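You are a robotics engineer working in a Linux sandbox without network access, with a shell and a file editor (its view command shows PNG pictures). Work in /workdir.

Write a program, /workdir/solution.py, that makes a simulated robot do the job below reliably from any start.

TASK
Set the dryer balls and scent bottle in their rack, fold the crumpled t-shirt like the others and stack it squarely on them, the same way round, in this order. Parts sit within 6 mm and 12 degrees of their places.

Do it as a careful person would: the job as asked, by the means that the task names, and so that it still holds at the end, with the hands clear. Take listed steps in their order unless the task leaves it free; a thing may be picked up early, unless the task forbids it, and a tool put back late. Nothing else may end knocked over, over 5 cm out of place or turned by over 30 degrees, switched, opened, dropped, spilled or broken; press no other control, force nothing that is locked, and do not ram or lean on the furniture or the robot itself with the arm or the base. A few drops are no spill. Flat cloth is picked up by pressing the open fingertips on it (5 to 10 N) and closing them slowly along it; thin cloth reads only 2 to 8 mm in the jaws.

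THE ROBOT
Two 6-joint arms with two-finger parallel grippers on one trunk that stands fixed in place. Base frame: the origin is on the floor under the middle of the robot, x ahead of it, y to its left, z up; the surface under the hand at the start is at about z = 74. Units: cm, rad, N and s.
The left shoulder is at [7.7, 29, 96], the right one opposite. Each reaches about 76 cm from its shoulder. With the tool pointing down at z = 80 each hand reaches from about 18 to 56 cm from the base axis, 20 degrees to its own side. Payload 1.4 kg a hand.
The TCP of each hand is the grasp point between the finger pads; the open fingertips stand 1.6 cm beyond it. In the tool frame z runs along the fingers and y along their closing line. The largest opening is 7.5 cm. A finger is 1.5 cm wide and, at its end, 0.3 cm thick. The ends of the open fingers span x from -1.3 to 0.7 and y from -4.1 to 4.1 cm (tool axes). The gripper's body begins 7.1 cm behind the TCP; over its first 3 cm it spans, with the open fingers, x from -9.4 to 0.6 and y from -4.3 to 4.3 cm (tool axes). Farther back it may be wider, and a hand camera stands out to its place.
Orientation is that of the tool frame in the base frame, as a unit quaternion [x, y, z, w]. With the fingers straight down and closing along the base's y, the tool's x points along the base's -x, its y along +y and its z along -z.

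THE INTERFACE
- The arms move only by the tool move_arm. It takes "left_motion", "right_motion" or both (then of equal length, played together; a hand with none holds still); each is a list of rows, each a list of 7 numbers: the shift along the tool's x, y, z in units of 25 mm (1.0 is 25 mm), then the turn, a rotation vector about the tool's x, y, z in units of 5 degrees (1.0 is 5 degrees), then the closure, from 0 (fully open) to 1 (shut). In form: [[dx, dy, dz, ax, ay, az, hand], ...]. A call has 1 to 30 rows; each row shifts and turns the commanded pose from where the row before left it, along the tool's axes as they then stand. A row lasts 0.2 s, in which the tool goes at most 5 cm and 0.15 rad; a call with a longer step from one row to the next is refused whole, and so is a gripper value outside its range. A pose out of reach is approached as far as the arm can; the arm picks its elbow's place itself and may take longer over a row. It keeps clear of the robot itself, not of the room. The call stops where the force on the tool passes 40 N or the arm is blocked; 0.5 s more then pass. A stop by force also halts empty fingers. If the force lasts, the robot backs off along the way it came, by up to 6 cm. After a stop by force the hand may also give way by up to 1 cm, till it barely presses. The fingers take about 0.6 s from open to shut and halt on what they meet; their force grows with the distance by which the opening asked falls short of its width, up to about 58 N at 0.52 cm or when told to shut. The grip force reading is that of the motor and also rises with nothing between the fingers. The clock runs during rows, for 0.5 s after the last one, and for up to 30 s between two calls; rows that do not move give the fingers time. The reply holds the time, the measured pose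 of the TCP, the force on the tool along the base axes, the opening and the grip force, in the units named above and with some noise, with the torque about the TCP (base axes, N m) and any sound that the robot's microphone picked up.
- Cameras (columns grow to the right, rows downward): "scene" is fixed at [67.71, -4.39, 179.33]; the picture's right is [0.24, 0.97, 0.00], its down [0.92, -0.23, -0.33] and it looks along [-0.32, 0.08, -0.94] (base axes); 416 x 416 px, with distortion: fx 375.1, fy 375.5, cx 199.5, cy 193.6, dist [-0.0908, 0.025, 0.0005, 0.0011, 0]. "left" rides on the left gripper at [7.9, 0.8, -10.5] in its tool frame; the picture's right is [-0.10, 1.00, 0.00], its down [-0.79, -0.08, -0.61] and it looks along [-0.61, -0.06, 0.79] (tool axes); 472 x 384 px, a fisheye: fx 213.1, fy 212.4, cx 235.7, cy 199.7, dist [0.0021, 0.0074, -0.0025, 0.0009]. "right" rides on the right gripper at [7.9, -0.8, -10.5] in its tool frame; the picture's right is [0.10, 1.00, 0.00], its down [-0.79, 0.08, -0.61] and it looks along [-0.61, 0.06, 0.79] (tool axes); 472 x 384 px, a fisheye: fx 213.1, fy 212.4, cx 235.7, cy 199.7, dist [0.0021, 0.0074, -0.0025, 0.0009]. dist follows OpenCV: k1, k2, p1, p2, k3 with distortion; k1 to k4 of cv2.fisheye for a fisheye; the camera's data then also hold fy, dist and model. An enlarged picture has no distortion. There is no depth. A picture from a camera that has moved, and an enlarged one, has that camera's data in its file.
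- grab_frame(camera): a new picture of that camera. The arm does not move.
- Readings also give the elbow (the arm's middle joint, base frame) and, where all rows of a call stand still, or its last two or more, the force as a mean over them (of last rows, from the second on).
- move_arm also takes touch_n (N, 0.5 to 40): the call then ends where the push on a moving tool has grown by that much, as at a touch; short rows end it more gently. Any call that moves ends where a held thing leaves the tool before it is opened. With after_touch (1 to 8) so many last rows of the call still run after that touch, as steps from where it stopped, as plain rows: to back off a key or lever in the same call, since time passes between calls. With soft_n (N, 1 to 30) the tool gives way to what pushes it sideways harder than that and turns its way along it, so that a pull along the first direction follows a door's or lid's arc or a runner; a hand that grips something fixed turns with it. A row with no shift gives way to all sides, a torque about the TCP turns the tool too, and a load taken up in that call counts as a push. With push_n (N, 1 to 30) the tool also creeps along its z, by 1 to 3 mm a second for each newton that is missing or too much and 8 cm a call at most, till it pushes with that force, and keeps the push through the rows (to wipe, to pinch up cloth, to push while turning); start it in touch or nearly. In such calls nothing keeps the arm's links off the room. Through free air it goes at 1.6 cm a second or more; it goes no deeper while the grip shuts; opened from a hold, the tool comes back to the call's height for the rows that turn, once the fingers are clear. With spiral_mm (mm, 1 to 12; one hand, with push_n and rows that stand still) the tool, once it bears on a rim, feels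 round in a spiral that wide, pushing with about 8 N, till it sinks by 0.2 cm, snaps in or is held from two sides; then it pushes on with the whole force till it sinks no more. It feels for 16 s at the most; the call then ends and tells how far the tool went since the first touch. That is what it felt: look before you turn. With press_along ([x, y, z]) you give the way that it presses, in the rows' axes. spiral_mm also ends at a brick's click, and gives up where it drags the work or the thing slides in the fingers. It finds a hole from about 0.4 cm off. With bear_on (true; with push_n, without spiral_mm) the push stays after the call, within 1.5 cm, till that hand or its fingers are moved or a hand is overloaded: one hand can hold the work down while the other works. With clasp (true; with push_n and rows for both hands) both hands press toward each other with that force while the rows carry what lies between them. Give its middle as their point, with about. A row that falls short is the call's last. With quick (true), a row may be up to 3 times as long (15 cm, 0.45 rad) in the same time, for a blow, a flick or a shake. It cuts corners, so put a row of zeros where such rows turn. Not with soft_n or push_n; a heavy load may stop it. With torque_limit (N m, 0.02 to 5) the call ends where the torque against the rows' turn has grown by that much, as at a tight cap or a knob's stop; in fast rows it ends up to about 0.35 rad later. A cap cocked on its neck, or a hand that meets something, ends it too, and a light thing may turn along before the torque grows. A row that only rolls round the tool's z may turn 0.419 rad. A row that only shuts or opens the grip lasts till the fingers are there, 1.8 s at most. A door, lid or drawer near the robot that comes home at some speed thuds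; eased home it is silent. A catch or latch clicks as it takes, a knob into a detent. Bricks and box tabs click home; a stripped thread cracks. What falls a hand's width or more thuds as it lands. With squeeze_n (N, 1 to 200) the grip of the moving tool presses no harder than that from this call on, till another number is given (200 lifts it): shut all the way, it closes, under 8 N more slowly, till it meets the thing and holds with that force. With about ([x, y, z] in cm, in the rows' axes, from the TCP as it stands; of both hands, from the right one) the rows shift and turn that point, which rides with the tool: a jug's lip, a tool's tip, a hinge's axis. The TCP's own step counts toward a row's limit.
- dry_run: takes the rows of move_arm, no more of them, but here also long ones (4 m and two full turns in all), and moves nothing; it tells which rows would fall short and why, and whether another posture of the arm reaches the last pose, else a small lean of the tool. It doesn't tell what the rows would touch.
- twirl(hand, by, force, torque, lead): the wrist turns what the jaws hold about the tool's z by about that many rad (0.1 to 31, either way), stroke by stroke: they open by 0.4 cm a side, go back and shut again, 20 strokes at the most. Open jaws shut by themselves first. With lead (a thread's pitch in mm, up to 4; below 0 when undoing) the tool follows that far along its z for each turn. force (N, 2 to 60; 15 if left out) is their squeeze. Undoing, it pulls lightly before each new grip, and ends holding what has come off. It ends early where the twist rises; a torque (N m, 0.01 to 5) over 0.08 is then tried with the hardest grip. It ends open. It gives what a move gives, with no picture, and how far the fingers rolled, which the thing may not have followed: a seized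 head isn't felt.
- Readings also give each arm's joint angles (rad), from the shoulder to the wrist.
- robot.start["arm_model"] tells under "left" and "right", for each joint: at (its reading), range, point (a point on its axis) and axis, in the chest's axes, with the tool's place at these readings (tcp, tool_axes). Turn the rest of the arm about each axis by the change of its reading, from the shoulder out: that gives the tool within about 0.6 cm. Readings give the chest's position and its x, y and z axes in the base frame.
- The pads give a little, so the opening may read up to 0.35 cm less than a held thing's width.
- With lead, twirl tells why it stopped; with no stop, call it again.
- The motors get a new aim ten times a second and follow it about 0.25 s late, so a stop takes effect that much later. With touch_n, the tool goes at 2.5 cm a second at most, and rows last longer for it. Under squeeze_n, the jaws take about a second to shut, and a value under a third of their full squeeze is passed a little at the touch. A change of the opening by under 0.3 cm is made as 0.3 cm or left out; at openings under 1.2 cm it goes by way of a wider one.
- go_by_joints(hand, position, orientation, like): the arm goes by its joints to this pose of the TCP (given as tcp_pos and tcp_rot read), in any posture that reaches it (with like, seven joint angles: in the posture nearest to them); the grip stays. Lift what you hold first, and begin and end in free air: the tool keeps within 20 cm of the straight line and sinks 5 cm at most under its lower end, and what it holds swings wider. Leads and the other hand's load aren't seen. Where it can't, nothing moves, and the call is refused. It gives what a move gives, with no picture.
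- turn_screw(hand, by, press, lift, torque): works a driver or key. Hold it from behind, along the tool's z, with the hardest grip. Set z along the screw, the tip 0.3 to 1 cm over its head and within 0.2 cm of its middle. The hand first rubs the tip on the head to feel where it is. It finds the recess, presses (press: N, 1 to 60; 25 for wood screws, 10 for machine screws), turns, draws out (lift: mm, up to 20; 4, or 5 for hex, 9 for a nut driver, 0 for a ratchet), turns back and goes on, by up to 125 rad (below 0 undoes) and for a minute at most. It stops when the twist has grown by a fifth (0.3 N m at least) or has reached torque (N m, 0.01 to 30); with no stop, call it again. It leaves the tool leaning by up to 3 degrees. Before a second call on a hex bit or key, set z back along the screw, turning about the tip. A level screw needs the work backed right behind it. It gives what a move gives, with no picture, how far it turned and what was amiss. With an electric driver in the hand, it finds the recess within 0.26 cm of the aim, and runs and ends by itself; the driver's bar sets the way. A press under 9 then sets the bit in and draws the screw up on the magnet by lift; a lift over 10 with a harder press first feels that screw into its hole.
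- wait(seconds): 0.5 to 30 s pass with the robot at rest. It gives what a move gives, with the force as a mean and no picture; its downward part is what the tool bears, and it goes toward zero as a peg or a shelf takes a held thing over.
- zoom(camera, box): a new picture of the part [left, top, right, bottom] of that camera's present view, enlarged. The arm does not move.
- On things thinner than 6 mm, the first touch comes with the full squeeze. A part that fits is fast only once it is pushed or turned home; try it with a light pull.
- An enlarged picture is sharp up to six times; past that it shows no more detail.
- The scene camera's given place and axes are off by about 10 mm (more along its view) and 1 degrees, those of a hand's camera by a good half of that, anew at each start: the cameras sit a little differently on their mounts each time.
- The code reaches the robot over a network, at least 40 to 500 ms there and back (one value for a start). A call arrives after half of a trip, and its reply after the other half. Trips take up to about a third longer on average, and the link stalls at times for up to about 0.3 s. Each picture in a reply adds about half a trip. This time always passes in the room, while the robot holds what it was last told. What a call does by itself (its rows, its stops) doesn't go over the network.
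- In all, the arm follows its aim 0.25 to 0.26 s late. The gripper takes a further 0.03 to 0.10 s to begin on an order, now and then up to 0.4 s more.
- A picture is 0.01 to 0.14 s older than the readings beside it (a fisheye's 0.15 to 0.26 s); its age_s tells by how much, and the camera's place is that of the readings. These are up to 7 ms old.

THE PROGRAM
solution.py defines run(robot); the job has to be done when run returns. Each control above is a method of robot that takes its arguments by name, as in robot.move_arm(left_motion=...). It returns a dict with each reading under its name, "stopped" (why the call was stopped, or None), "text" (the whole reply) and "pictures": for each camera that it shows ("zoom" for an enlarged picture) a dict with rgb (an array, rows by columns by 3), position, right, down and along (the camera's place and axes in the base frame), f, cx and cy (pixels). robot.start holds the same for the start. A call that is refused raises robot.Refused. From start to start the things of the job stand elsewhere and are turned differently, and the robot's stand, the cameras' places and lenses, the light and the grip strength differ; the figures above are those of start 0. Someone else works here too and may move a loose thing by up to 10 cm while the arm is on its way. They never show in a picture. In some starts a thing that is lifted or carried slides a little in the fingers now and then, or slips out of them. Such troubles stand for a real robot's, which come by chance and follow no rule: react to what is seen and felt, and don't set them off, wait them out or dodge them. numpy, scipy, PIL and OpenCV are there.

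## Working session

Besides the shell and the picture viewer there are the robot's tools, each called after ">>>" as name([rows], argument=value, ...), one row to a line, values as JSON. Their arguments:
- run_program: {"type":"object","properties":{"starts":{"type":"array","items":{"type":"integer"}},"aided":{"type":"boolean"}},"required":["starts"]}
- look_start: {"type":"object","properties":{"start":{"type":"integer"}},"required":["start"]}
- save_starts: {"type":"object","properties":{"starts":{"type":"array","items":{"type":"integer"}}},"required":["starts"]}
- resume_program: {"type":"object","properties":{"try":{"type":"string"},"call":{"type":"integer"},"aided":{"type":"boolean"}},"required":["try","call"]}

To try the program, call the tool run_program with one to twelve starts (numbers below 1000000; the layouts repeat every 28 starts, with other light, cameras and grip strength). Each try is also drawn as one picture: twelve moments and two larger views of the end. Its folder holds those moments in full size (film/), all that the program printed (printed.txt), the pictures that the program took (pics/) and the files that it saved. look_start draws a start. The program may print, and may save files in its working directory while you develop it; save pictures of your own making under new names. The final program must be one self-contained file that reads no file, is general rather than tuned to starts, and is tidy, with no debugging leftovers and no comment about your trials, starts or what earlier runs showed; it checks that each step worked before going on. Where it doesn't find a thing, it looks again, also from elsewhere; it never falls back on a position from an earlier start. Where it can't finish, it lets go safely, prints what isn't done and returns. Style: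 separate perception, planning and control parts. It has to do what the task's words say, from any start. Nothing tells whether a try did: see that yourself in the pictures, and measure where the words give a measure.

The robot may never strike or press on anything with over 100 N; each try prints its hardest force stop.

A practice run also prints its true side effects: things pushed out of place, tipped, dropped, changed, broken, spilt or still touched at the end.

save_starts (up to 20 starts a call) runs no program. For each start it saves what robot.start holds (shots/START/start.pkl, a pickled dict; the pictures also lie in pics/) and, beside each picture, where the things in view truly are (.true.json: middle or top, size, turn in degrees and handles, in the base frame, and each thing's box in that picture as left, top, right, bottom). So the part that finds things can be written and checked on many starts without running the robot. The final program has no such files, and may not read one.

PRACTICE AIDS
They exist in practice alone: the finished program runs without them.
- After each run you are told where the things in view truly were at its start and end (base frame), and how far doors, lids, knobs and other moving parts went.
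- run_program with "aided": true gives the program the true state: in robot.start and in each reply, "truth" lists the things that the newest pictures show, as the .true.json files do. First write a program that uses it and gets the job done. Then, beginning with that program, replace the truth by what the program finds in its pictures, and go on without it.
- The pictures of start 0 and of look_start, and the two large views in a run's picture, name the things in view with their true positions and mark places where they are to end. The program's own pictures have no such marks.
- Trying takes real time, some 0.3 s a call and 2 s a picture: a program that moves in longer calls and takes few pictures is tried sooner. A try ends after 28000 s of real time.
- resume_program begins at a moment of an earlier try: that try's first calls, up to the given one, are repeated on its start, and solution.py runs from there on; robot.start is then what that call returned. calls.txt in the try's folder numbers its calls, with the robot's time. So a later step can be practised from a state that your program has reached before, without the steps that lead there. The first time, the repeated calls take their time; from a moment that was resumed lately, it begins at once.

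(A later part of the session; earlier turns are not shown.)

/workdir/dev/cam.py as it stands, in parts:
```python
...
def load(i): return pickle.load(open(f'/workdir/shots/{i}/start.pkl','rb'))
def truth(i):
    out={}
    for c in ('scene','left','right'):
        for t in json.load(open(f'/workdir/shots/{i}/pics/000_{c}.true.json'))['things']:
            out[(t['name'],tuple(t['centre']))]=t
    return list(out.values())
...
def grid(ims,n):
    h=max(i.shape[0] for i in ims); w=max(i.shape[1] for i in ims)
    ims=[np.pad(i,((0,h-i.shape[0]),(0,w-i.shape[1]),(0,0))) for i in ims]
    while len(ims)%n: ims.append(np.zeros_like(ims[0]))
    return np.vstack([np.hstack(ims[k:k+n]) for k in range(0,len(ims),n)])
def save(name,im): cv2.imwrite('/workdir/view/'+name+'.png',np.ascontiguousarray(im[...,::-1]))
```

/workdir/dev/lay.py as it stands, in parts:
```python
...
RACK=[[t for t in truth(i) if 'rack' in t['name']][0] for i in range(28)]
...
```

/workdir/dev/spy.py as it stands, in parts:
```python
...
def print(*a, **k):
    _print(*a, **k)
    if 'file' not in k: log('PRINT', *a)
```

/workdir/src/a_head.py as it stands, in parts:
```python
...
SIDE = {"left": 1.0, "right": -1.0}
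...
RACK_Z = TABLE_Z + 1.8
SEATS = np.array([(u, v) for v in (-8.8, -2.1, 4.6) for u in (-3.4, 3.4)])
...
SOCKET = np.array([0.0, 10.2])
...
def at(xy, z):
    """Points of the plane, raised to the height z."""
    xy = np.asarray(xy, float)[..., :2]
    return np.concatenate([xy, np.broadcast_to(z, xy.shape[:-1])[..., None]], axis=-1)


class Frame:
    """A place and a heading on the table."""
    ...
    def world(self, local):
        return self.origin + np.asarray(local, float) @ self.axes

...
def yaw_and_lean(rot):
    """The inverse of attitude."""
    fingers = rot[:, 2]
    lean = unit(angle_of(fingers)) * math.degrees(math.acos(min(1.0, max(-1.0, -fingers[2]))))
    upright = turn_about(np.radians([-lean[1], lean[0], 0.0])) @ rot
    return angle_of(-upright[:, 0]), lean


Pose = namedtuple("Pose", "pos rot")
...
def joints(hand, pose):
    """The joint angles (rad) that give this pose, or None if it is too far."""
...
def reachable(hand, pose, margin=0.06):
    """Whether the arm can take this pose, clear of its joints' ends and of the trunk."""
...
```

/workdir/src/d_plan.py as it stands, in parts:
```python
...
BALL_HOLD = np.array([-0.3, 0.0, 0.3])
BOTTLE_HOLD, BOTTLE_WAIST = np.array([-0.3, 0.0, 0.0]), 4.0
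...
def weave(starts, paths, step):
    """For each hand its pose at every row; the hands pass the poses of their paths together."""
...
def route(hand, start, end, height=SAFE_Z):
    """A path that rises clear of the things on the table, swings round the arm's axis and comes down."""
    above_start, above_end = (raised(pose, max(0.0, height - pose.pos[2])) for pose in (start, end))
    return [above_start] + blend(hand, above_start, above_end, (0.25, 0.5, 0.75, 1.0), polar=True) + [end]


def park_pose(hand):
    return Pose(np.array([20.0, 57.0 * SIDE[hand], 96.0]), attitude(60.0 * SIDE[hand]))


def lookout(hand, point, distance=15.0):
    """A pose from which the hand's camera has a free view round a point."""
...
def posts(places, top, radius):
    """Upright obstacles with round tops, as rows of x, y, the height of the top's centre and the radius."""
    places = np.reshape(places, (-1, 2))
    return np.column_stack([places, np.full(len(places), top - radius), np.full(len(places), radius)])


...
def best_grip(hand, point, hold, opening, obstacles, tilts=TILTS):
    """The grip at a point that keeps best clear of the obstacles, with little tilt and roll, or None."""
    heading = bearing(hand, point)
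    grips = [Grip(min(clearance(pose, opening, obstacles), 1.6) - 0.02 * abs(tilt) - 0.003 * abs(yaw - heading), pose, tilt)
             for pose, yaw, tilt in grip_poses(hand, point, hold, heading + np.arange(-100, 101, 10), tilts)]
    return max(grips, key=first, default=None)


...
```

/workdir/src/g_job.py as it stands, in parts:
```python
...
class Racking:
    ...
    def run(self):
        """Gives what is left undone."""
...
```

```bash
cd /workdir/dev; cat > t9.py <<'E'
from lib import *
from lay import RACK
log=lambda *a:None
for h in SIDE: print(joints(h,park_pose(h)),reachable(h,park_pose(h)))
for i in range(28):
    s=cam.load(i); t0=time.time()
    st={h:Pose(np.array(s[h+'_tcp_pos']),Rotation.from_quat(s[h+'_tcp_rot']).as_matrix()) for h in SIDE}
    tk=weave(st,{h:route(h,st[h],park_pose(h)) for h in SIDE},4.5); r=RACK[i]; L=lookout('left',at(r['centre'][:2],RACK_Z))
    t2=weave({'left':park_pose('left')},{'left':route('left',park_pose('left'),L)},4.5)
    F=Frame(r['centre'],r['yaw']); g=best_grip('left',at(F.world(SOCKET),78.5),BOTTLE_HOLD,4.,posts([],0,1))
    T=[best_grip('left',at(q,77.8),BALL_HOLD,6.4,posts([],0,1)) for q in F.world(SEATS)]
    B=[t['centre'] for t in cam.truth(i) if 'dryer' in t['name'] or 'bottle' in t['name']]
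    Bt=[min([abs(x.tilt) for x in (best_grip(h,np.array(b),BALL_HOLD,7.5,posts([],0,1)) for h in SIDE) if x] or [99]) for b in B]
    print(i,len(tk['left']),len(t2['left']),L.pos.round(),yaw_and_lean(L.rot)[1].round(),'sock',g and g.tilt,[t and t.tilt for t in T],Bt,'%.1f'%(time.time()-t0))
E
python3 t9.py
```

```text
(-1.0867266368030146, 0.2926342563686425, 1.5678436750825027, 1.281114722138648, 1.5707963267948966, -0.039529085606416985) True
(-1.0867266368030146, 0.2926342563686425, 1.5678436750825027, 1.281114722138648, 1.5707963267948966, -0.039529085606416985) True
0 15 14 [47. 33. 91.] [0. 0.] sock 0 [0, 0, 0, 0, 0, 0] [0, 0, 0, 40, 0, 0, 0] 0.1
1 15 16 [57. 29. 91.] [18. -0.] sock 0 [36, 36, 20, 24, 4, 8] [4, 0, 28, 0, 0, 0, 8] 0.1
2 18 16 [51. 23. 91.] [ 6. -1.] sock 20 [0, 0, 0, 0, 4, 8] [20, 0, 32, 0, 0, 0, 0] 0.1
3 18 15 [50. 28. 91.] [ 2. -0.] sock 12 [0, 0, 0, 0, 4, 0] [0, 0, 28, 0, 0, 0, 0] 0.1
4 21 11 [34. 41. 91.] [0. 0.] sock 0 [0, 0, 0, 0, 0, 0] [0, 0, 0, 0, 0, 0, 0] 0.1
5 11 21 [42.  0. 91.] [ 5. -4.] sock 0 [16, 8, 8, 0, 0, 0] [24, 0, 32, 0, 0, 0, 0] 0.1
6 19 15 [39. 18. 91.] [0. 0.] sock 0 [0, 0, 0, 0, 0, 0] [0, 44, 20, 0, 0, 0, 0] 0.1
7 18 17 [57. 24. 91.] [18. -2.] sock 0 [36, 32, 24, 16, 8, 0] [0, 0, 20, 0, 0, 0, 0] 0.1
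8 19 15 [37. 25. 91.] [0. 0.] sock 0 [0, 0, 0, 0, 0, 0] [0, 16, 4, 0, 0, 0, 0] 0.1
9 19 15 [51. 33. 91.] [4. 0.] sock 0 [12, 12, 0, 0, 0, 0] [4, 0, 0, 0, 0, 0, 0] 0.1
10 18 17 [57. 26. 91.] [16. -1.] sock 36 [0, 0, 16, 8, 28, 20] [0, 4, 28, 0, 0, 0, 0] 0.2
11 15 18 [58. 18. 91.] [21. -5.] sock 48 [4, 0, 20, 16, 36, 32] [0, 0, 0, 0, 20, 0, 0] 0.1
12 15 16 [55. 26. 91.] [12. -1.] sock 24 [0, 4, 0, 12, 8, 20] [12, 0, 40, 4, 28, 0, 0] 0.1
13 19 15 [46. 21. 91.] [0. 0.] sock 0 [0, 0, 0, 0, 0, 0] [36, 8, 20, 0, 0, 0, 0] 0.1
14 19 15 [55. 35. 91.] [14.  1.] sock 0 [28, 28, 12, 16, 0, 0] [4, 48, 4, 0, 0, 0, 0] 0.1
15 18 15 [45. 21. 91.] [0. 0.] sock 0 [0, 0, 0, 0, 0, 0] [0, 20, 20, 0, 0, 0, 0] 0.1
16 15 17 [56. 25. 91.] [16. -2.] sock 0 [32, 20, 20, 8, 16, 0] [0, 0, 24, 0, 0, 0, 16] 0.1
17 19 11 [43. 36. 91.] [0. 0.] sock 0 [0, 0, 0, 0, 0, 0] [0, 16, 0, 0, 4, 0, 0] 0.1
18 15 17 [48. 15. 91.] [ 2. -1.] sock 0 [4, 12, 0, 0, 0, 0] [0, 0, 0, 0, 0, 0, 0] 0.1
19 17 15 [44. 21. 91.] [0. 0.] sock 0 [0, 0, 0, 0, 0, 0] [0, 40, 12, 0, 0, 0, 0] 0.1
20 19 17 [45. 13. 91.] [0. 0.] sock 4 [0, 0, 0, 0, 0, 0] [0, 0, 12, 0, 0, 4, 0] 0.1
21 19 13 [51. 44. 91.] [6. 2.] sock 20 [0, 0, 0, 0, 8, 8] [8, 4, 0, 0, 0, 0, 0] 0.1
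22 19 11 [38. 37. 91.] [0. 0.] sock 0 [0, 0, 0, 0, 0, 0] [0, 0, 16, 0, 0, 12, 0] 0.1
23 19 16 [51. 25. 91.] [ 4. -0.] sock 0 [12, 12, 0, 0, 0, 0] [0, 0, 16, 0, 0, 0, 0] 0.1
24 19 11 [37. 38. 91.] [0. 0.] sock 0 [0, 0, 0, 0, 0, 0] [0, 0, 0, 0, 0, 4, 0] 0.1
25 19 15 [56. 33. 91.] [14.  1.] sock 20 [0, 12, 0, 16, 8, 20] [0, 0, 32, 8, 0, 0, 0] 0.1
26 19 14 [49. 36. 91.] [2. 0.] sock 0 [0, 0, 0, 0, 0, 0] [0, 32, 0, 0, 0, 0, 0] 0.1
27 16 15 [50. 25. 91.] [ 4. -0.] sock 0 [0, 0, 0, 0, 0, 4] [0, 0, 16, 8, 0, 0, 0] 0.1
```

>>> run_program(starts=[0,11], aided=true)

```text
start 0: the program ran to its end; ended at 191 s after 139 calls; force stops 0; side effects: none; picture: runs/036_start0/film.png
truly, at the start (base frame, cm): wooden ball rack middle [43.7, 32.5, 74.9], turned 52.0 degrees; wool dryer ball middle [33.1, 14.4, 76.6], turned 109.0 degrees; wool dryer ball middle [34.1, -15.7, 76.6], turned -49.0 degrees; wool dryer ball middle [44.7, 9.2, 76.6], turned 97.0 degrees; wool dryer ball middle [67.0, 13.1, 76.6], turned 160.0 degrees; wool dryer ball middle [34.4, 4.3, 76.6], turned -27.0 degrees; wool dryer ball middle [32.4, -31.6, 76.6], turned 64.0 degrees; scent bottle middle [36.9, -5.1, 77.2], turned -6.0 degrees; teal t-shirt middle [52.2, -14.0, 76.2], its own corners (two of the hem, then the upper outer ends) [[47.1, -16.4, 74.3], [52.6, -13.4, 74.2], [55.4, -20.2, 74.1], [47.8, -2.5, 74.1]], the middle of its top edge [56.7, -10.5, 74.2], 22% lying open
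truly, at the end (base frame, cm): wooden ball rack middle [43.7, 32.5, 74.9], turned 52.0 degrees; wool dryer ball middle [52.4, 29.9, 77.5], turned 111.0 degrees; wool dryer ball middle [42.2, 37.9, 77.5], turned -27.0 degrees; wool dryer ball middle [48.3, 24.6, 77.5], turned 176.0 degrees; wool dryer ball middle [38.2, 32.7, 77.6], turned 138.0 degrees; wool dryer ball middle [47.4, 33.9, 77.5], turned -39.0 degrees; wool dryer ball middle [43.3, 28.7, 77.5], turned 120.0 degrees; scent bottle middle [36.0, 38.6, 77.7], turned 119.0 degrees; teal t-shirt middle [52.2, -14.0, 76.2], its own corners (two of the hem, then the upper outer ends) [[47.1, -16.4, 74.3], [52.6, -13.4, 74.2], [55.4, -20.2, 74.1], [47.8, -2.5, 74.1]], the middle of its top edge [56.7, -10.5, 74.2], 22% lying open; wooden tray middle [45.0, 73.0, 75.1], turned -90.0 degrees; folded teal t-shirt middle [56.2, -53.7, 77.1], turned -91.0 degrees; folded teal t-shirt middle [56.0, -53.5, 75.0], turned -93.0 degrees
Done.

start 11: the program ran to its end; ended at 366 s after 237 calls; force stops 0; side effects: db ball1 on the floor; picture: runs/036_start11/film.png
truly, at the start (base frame, cm): wooden ball rack middle [61.0, 17.3, 74.9], turned -113.0 degrees; wool dryer ball middle [32.1, 14.3, 76.6], turned -162.0 degrees; wool dryer ball middle [39.8, 11.0, 76.6], turned -94.0 degrees; wool dryer ball middle [29.9, -7.4, 76.6], turned 8.0 degrees; wool dryer ball middle [41.3, 2.7, 76.6], turned 70.0 degrees; wool dryer ball middle [53.4, -0.5, 76.6], turned -77.0 degrees; wool dryer ball middle [42.6, -26.8, 76.6], turned 177.0 degrees; scent bottle middle [22.0, -0.6, 77.2], turned -113.0 degrees; teal t-shirt middle [50.7, -17.5, 76.2], its own corners (two of the hem, then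 the upper outer ends) [[45.7, -20.0, 74.3], [51.1, -17.0, 74.2], [54.1, -23.7, 74.1], [46.1, -6.1, 74.2]], the middle of its top edge [55.2, -13.9, 74.2], 22% lying open; folded teal t-shirt middle [52.4, -45.1, 77.1], turned -88.0 degrees; folded teal t-shirt middle [52.2, -44.8, 75.0], turned -91.0 degrees
truly, at the end (base frame, cm): wooden ball rack middle [55.7, 19.3, 74.9], turned -114.0 degrees; wool dryer ball middle [26.8, 18.6, 76.6], turned -98.0 degrees; wool dryer ball middle [29.9, -7.4, 76.6], turned 8.0 degrees; wool dryer ball middle [41.3, 2.7, 76.6], turned 70.0 degrees; wool dryer ball middle [53.4, -0.5, 76.6], turned -77.0 degrees; wool dryer ball middle [42.6, -26.8, 76.6], turned 177.0 degrees; scent bottle middle [25.0, 5.2, 75.2], turned 22.0 degrees; teal t-shirt middle [50.7, -17.5, 76.2], its own corners (two of the hem, then the upper outer ends) [[45.7, -20.0, 74.3], [51.1, -17.0, 74.2], [54.1, -23.7, 74.1], [46.1, -6.1, 74.2]], the middle of its top edge [55.2, -13.9, 74.2], 22% lying open; folded teal t-shirt middle [52.4, -45.1, 77.1], turned -88.0 degrees; folded teal t-shirt middle [52.2, -44.8, 75.0], turned -91.0 degrees
Racking: the arm was stopped on its way
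Racking: the bottle is not where it was
Racking: the bottle is not where it was
Racking: the bottle is not where it was
Racking: the bottle is not where it was
Racking: the bottle is not where it was
Racking: the bottle is not where it was
Racking: the bottle is not where it was
Not done: 6 of the balls not in the rack; the bottle not in the rack
```

```bash
cd /workdir; cut -c1-420 runs/036_start0/log.txt; echo; head -30 runs/036_start11/log.txt | cut -c1-520
```

```text
  6   5.3 rack [42.5 32.4] 50.0 0.6151601672172546
  8   9.9 rack close [43.7 32.5] 0.7990977002294593 z 75.1873160912373
 19  14.2 bottle candidates [(1.67, array([36.9, -4.2])), (0.76, array([58.6, -7.6])), (0.74, array([ 60.8, -16.7])), (0.76, array([ 82.9, -34.3])), (0.7, array([50.1, -2.1])), (0.64, array([83.8, 29.4]))]
 19  14.2 survey Table(near=np.float64(25.25), far=np.float64(83.0), right=np.float64(-60.0), left=np.float64(45.75)) balls [[31.7, -30.1], [33.1, 14.7], [66.2, 12.9], [34.3, 4.9], [33.6, -14.5], [44.4, 9.5]] [False False False False False False] [36.9 -4.2 74. ]
 21  21.4 ball left [33.1 14.7] tilt 0 score 1.6 seen [-0.5  0.1  0.1] 0.99 1 true-seen [ 0.4 -0.4 -0.1]
 23  22.8    again [-0.   0.   0.1] 0.99
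 25  27.2    shut [-0.1  0.1 -0.4] 4.99
 27  30.3    way [-0.5  0.5 -8.9] match 0.83
 29  32.8    seat 1 tilt 0 score 1.4 err [-0.1 -0.1  0.3] vs plan [-0.3  0.6 -0.5]
 34  39.1 ball left [44.4  9.5] tilt 0 score 1.6 seen [-0.2  0.2  0.2] 0.99 1 true-seen [ 0.6 -0.6 -0.2]
 36  40.6    again [ 0.2 -0.1  0.2] 0.99
 38  44.6    shut [-0.2  0.1 -0.5] 5.11
 40  48.5    way [ 0.   0.8 -8.7] match 0.88
 42  51.0    seat 0 tilt 0 score 1.3 err [0.  0.1 0.2] vs plan [ 0.2  0.4 -0.3]
 47  57.8 ball left [34.3  4.9] tilt 0 score 1.6 seen [-0.3  0.1  0.3] 0.98 1 true-seen [ 0.4 -0.7 -0.3]
 49  59.2    again [ 0.1 -0.1  0.1] 0.99
 51  63.2    shut [-0.1 -0.  -0.2] 4.97
 53  66.3    way [-0.1  0.1 -8.5] match 0.81
 55  69.0    seat 3 tilt 0 score 1.4 err [0.  0.  0.7] vs plan [ 0.1  0.1 -0.4]
 60  76.2 ball left [ 33.6 -14.5] tilt 12 score 1.4 seen [ 0.4 -0.2  0.2] 0.99 1 true-seen [ 0.1 -1.  -0.2]
 62  77.7    again [0.2 0.1 0.2] 1.00
 64  81.8    shut [-0.2 -0.1 -0.5] 5.04
 66  86.2    way [-0.3 -0.1 -8.6] match 0.84
 68  88.8    seat 5 tilt 0 score 1.4 err [ 0.  -0.1  0.5] vs plan [-0.  -0.  -0.4]
 74  98.5 ball right [ 31.7 -30.1] tilt 0 score 1.6 seen [ 1.  -1.9  0.4] 0.91 1 true-seen [-0.4  0.4 -0.4]
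 76 100.0    again [-0.2 -0.2 -0.1] 0.84
 78 104.2    shut [ 0.  -0.2  0.1] 4.99
 87 123.2 ball left [32.2  6. ] tilt 0 score 1.6 seen [-0.2 -0.5  0.3] 0.99 1 true-seen [ 0.3 -0.8 -0.3]
 89 124.5    again [ 0.1 -0.   0.2] 1.00
 91 128.3    shut [ 0.1 -0.1 -0.1] 5.14
 93 131.4    way [-0.5 -0.  -8.2] match 0.76
 96 134.8    seat 2 tilt 0 score 0.4 err [-0.   0.1  0.7] vs plan [-0.3 -0.1 -0.4]
101 140.8 ball left [66.2 12.9] tilt 36 score 0.9 seen [0.2 0.5 0. ] 0.99 1 true-seen [ 0.6 -0.3 -0. ]
103 142.2    again [ 0.1  0.  -0.2] 0.98
106 147.4    shut [ 0.4 -0.3 -0.3] 4.99
108 150.8    way [-0.4 -0.1 -8.2] match 0.83
110 153.5    seat 4 tilt 0 score 0.3 err [0.2 0.1 0.1] vs plan [-0.2 -0.2 -0.2]
115 160.9 bottle left [36.9 -4.2 74. ] tilt 0 score 1.6 seen [-0.1 -0.3 -0.3] 0.90 true-seen [ 0.  -0.5  3.5]
117 162.6    again [-0.1 -0.3 -0. ] 0.94
119 164.4    again [-0.  -0.2  0.1] 0.92
121 172.2    socket tilt 0 score 1.2 foot [-0.4 -0.   3.9]
122 172.2    way [-0.1 -0.9 -3.6] match 0.71
125 174.7    way [ 0.2 -0.2 -0.8] match 0.69
127 176.3    way [-0.  -0.  -0.6] match 0.70
127 176.3    truth true-seen [-0.3 -0.4  2.7]
129 181.4    !! STOP {'stopped': 'stopped in row 4 (left hand): it sank and bears again, or is held from two sides; the commanded pose is now the measured one', 'stopped in row 4 (left hand)': 'it sank and bears again, or is held from two sides; the commanded pose is now the measured one'} {'left': array([35.8, 37.9, 77.8])}
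129 181.4    feel time_s: 181.4
left_tcp_pos: [35.84, 37.93, 77.76]
left_tcp_rot: [-0.621, 0.784, 0.004, 0.002]
left_ft_force: [-0.1, -1.2, 0.0]
left_mean force: [-0.36, 1.52, 5.56]
left_ft_torque: [0.03, -0.02, -0.01]
left_opening: 2.28
left_grasp_force: 34.5
left_joint angles: [-0.372, 0.504, 0.0, 2.061, 0.574, 1.58, 0.967]
left_elbow: [19.7, 35.4, 119.08]
right_tcp_pos: [19.81, -57.1, 95.6]
right_tcp_rot: [0.501, 0.865, 0.001, -0.003]
right_ft_force: [0.7, 0.9, -1.0]
right_mean force: [0.49, -0.99, -0.35]
right_ft_torque: [-0.04, 0.03, 0.01]
right_opening: 7.49
right_grasp_force: 0.1
right_joint angles: [-1.
130 181.4    way [-0.2  0.   2. ] match 0.62
130 181.4    truth true-seen [ 0.  -0.3  0. ]
134 185.7    truth true-seen [ 0.1 -0.4  0. ]
139 189.4 bottle in socket? [ 0.7 -0.3 -0.3] 0.87284147129523
139 189.4 survey Table(near=np.float64(25.25), far=np.float64(83.0), right=np.float64(-60.0), left=np.float64(45.75)) balls [] [ True  True  True  True  True  True] [35.9 39.  74.5]
139 189.4 PRINT Done.

  6   5.6 rack [61.  17.6] 246.0 0.41836872696876526
  8  11.1 rack close [61.3 17.6] 0.8721386032008664 z 73.33047882287234
 19  16.1 bottle candidates [(1.08, array([21.3, -1.1])), (1.04, array([66.5, 48.5])), (0.72, array([26.5, 48.2])), (0.64, array([26.5, 48.3])), (0.76, array([53.2, 48.5])), (0.78, array([47.7, 48.4]))]
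 19  16.1 survey Table(near=np.float64(19.25), far=np.float64(80.5), right=np.float64(-75.0), left=np.float64(47.75)) balls [[29.1, -8.2], [42.4, -28.1], [53.3, -1.1], [31.3, 14.0], [39.2, 10.7], [40.8, 2.2]] [False False False False False False] [21.3 -1.1 74. ]
 21  27.3 bottle left [21.3 -1.1 74. ] tilt 48 score 0.4 seen [ 0.4  1.9 -0.7] 0.92 true-seen [ 0.3 -1.4  3.9]
 23  29.0    again [ 0.6 -0.1  0.2] 0.95
 25  30.7    again [ 0.  -0.5 -0. ] 0.72
 27  39.2    socket tilt 48 score 0.6 foot [2.5 0.  2.9]
 28  39.2    way [ 0.8  0.2 -4.7] match 0.91
 31  41.8    way [ 0.4 -0.1 -1.3] match 0.93
 37  46.7    way [-0.1 -0.1 -0.5] match 0.94
 37  46.7    truth true-seen [-1.5  0.2  2.2]
 39  69.7    !! STOP {'left hand out of reach, approached as far as the arm can': 'row 4 (row 4: the arm is stretched; short by 0.0 cm and 0.0 rad)'} {'left': array([74.4, 13.5, 76. ])}
 39  69.7    feel time_s: 69.7
left_tcp_pos: [74.39, 13.54, 76.03]
left_tcp_rot: [0.106, 0.885, -0.066, 0.448]
left_ft_force: [4.6, -2.0, 4.0]
left_mean force: [-1.74, -0.44, 6.87]
left_ft_torque: [0.31, 1.08, 0.16]
left_opening: 2.21
left_grasp_force: 31.8
left_joint angles: [0.229, 1.595, 0.0, 0.279, 0.328, 1.543, 0.007]
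left_elbow: [33.6, 23.49, 95.4]
left hand out of reach, approached as far as the arm can: row 4 (row 4: the arm is stretched; short by 0.0 cm and 0.0 rad)
right_tcp_pos: [19.98, -56.84, 96.14]
right_tcp_rot: [0.501, 0.866, -0.001, -0.001]
right_ft_force: [-0.1, 1.0, -0.3]
right_mean force: [-
 40  69.7    way [-3.1  1.4  0.9] match 0.37
 41  71.4    !! STOP {'left hand out of reach, approached as far as the arm can': 'row 3 (row 3: the arm is stretched; short by 2.9 cm and 0.0 rad)'} {'left': array([73.1, 14. , 79.8])}
```

View /workdir/runs/036_start11/film.png

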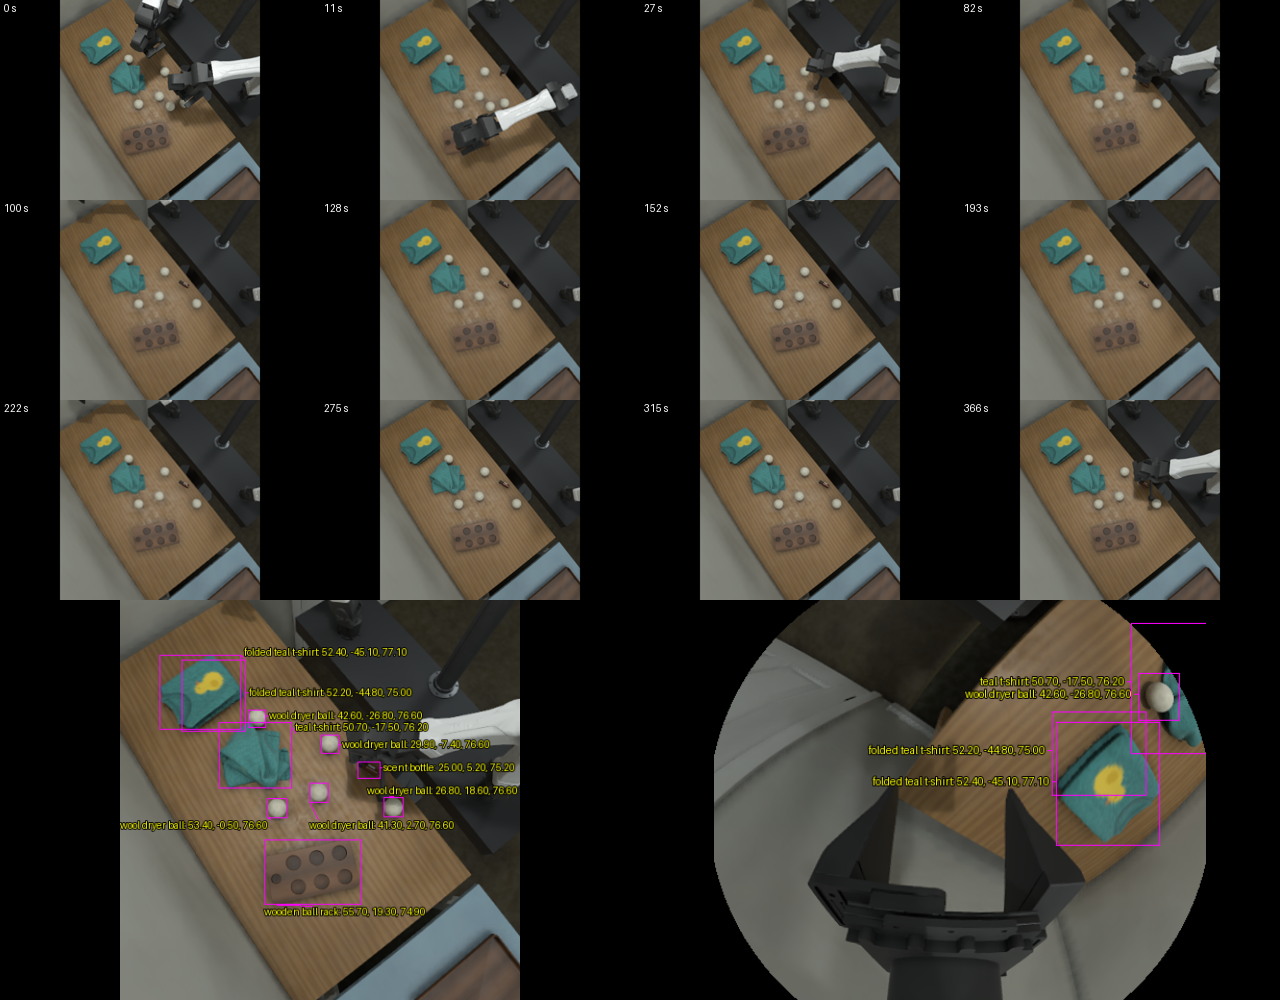

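```bash
cd /workdir/dev; cat > m.py <<'E'
import sys,glob
from cam import *
# m.py run:pic ... [c=l,t,r,b] [s=scale] [n=cols]
o=dict(c='0,0,472,384',s='0.85',n='4'); ims=[]
for a in sys.argv[1:]:
    if '=' in a: o[a[0]]=a[2:]
for a in sys.argv[1:]:
    if '=' in a: continue
    r,ps=a.split(':'); r=r.replace('/','_start')
    for p in ps.split(','):
        f=glob.glob('/workdir/runs/%s/pics/%03d_*.png'%(r,int(p)))[0]; l,t,rr,b=map(int,o['c'].split(',')); im=cv2.imread(f)[...,::-1]
        im=im[t:b,l:rr] if im.shape[1]==472 else cv2.resize(im,(b-t,b-t),interpolation=cv2.INTER_AREA)
        s=float(o['s']); im=cv2.resize(im,None,fx=s,fy=s,interpolation=cv2.INTER_CUBIC if s>1 else cv2.INTER_AREA); im=(255*(im/255.)**.75).astype(np.uint8)
        cv2.putText(im,a.split(':')[0][-6:]+':'+p,(4,14),0,.45,(255,255,0)); ims.append(im)
save('a',grid(ims,min(int(o['n']),len(ims))))
E
ls ../runs/036_start11/pics/*.png | xargs -n1 basename | head -24 | tr '\n' ' '; python3 m.py 036/11:25,31,37,40 036/0:119,122,127,130 c=126,90,346,290 s=1.8
```

```text
000_left.png 000_right.png 000_scene.png 005_scene.png 006_scene.png 007_zoom.png 009_left.png 012_scene.png 013_zoom.png 014_scene.png 015_scene.png 016_zoom.png 017_zoom.png 018_zoom.png 019_zoom.png 020_zoom.png 021_zoom.png 024_left.png 026_left.png 028_left.png 033_left.png 036_left.png 043_left.png 047_left.png xargs: basename: terminated by signal 13
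Traceback (most recent call last):
  File "/workdir/dev/m.py", line 11, in <module>
    f=glob.glob('/workdir/runs/%s/pics/%03d_*.png'%(r,int(p)))[0]; l,t,rr,b=map(int,o['c'].split(',')); im=cv2.imread(f)[...,::-1]
      ~~~~~~~~~~~~~~~~~~~~~~~~~~~~~~~~~~~~~~~~~~~~~~~~~~~~~~~~^^^
IndexError: list index out of range
```

View /workdir/view/a.png

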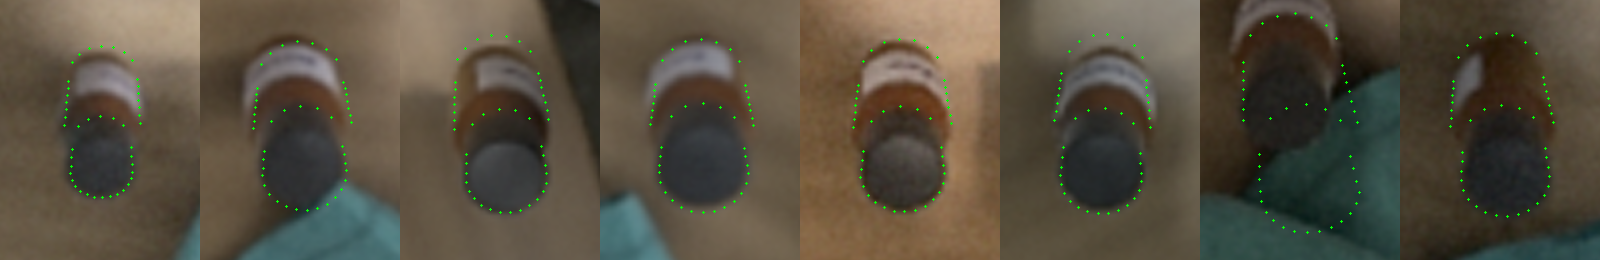

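```bash
cd /workdir/dev; cat >> cam.py <<'E'
import glob,os
def picfile(run,call):
    d='/workdir/runs/'+run.replace('/','_start'); fs=sorted((f for f in glob.glob(d+'/pics/*.png') if not os.path.basename(f).startswith('000')),key=lambda f:int(os.path.basename(f).split('_')[0]))
    cs=[int(l.split()[0]) for l in open(d+'/calls.txt') if l.split() and l.split()[-1] in('zoom','grab_frame')]
    cs=cs[len(cs)-len(fs):]
    return fs[max(k for k,c in enumerate(cs) if c<=call)]
E
sed -i "s#f=glob.glob('/workdir/runs/%s/pics/%03d_\*.png'%(r,int(p)))\[0\]#f=picfile(r,int(p))#" m.py;  python3 m.py 036/11:25,31,37,40 036/0:119,122,127,130 c=126,70,346,270 s=1.8; sed -n 20,26p ../runs/036_start11/calls.txt
```

```text
20 27.3 s move_arm
21 27.5 s grab_frame
22 29.0 s move_arm
23 29.2 s grab_frame
24 30.7 s move_arm
25 30.9 s grab_frame
26 33.5 s move_arm
```

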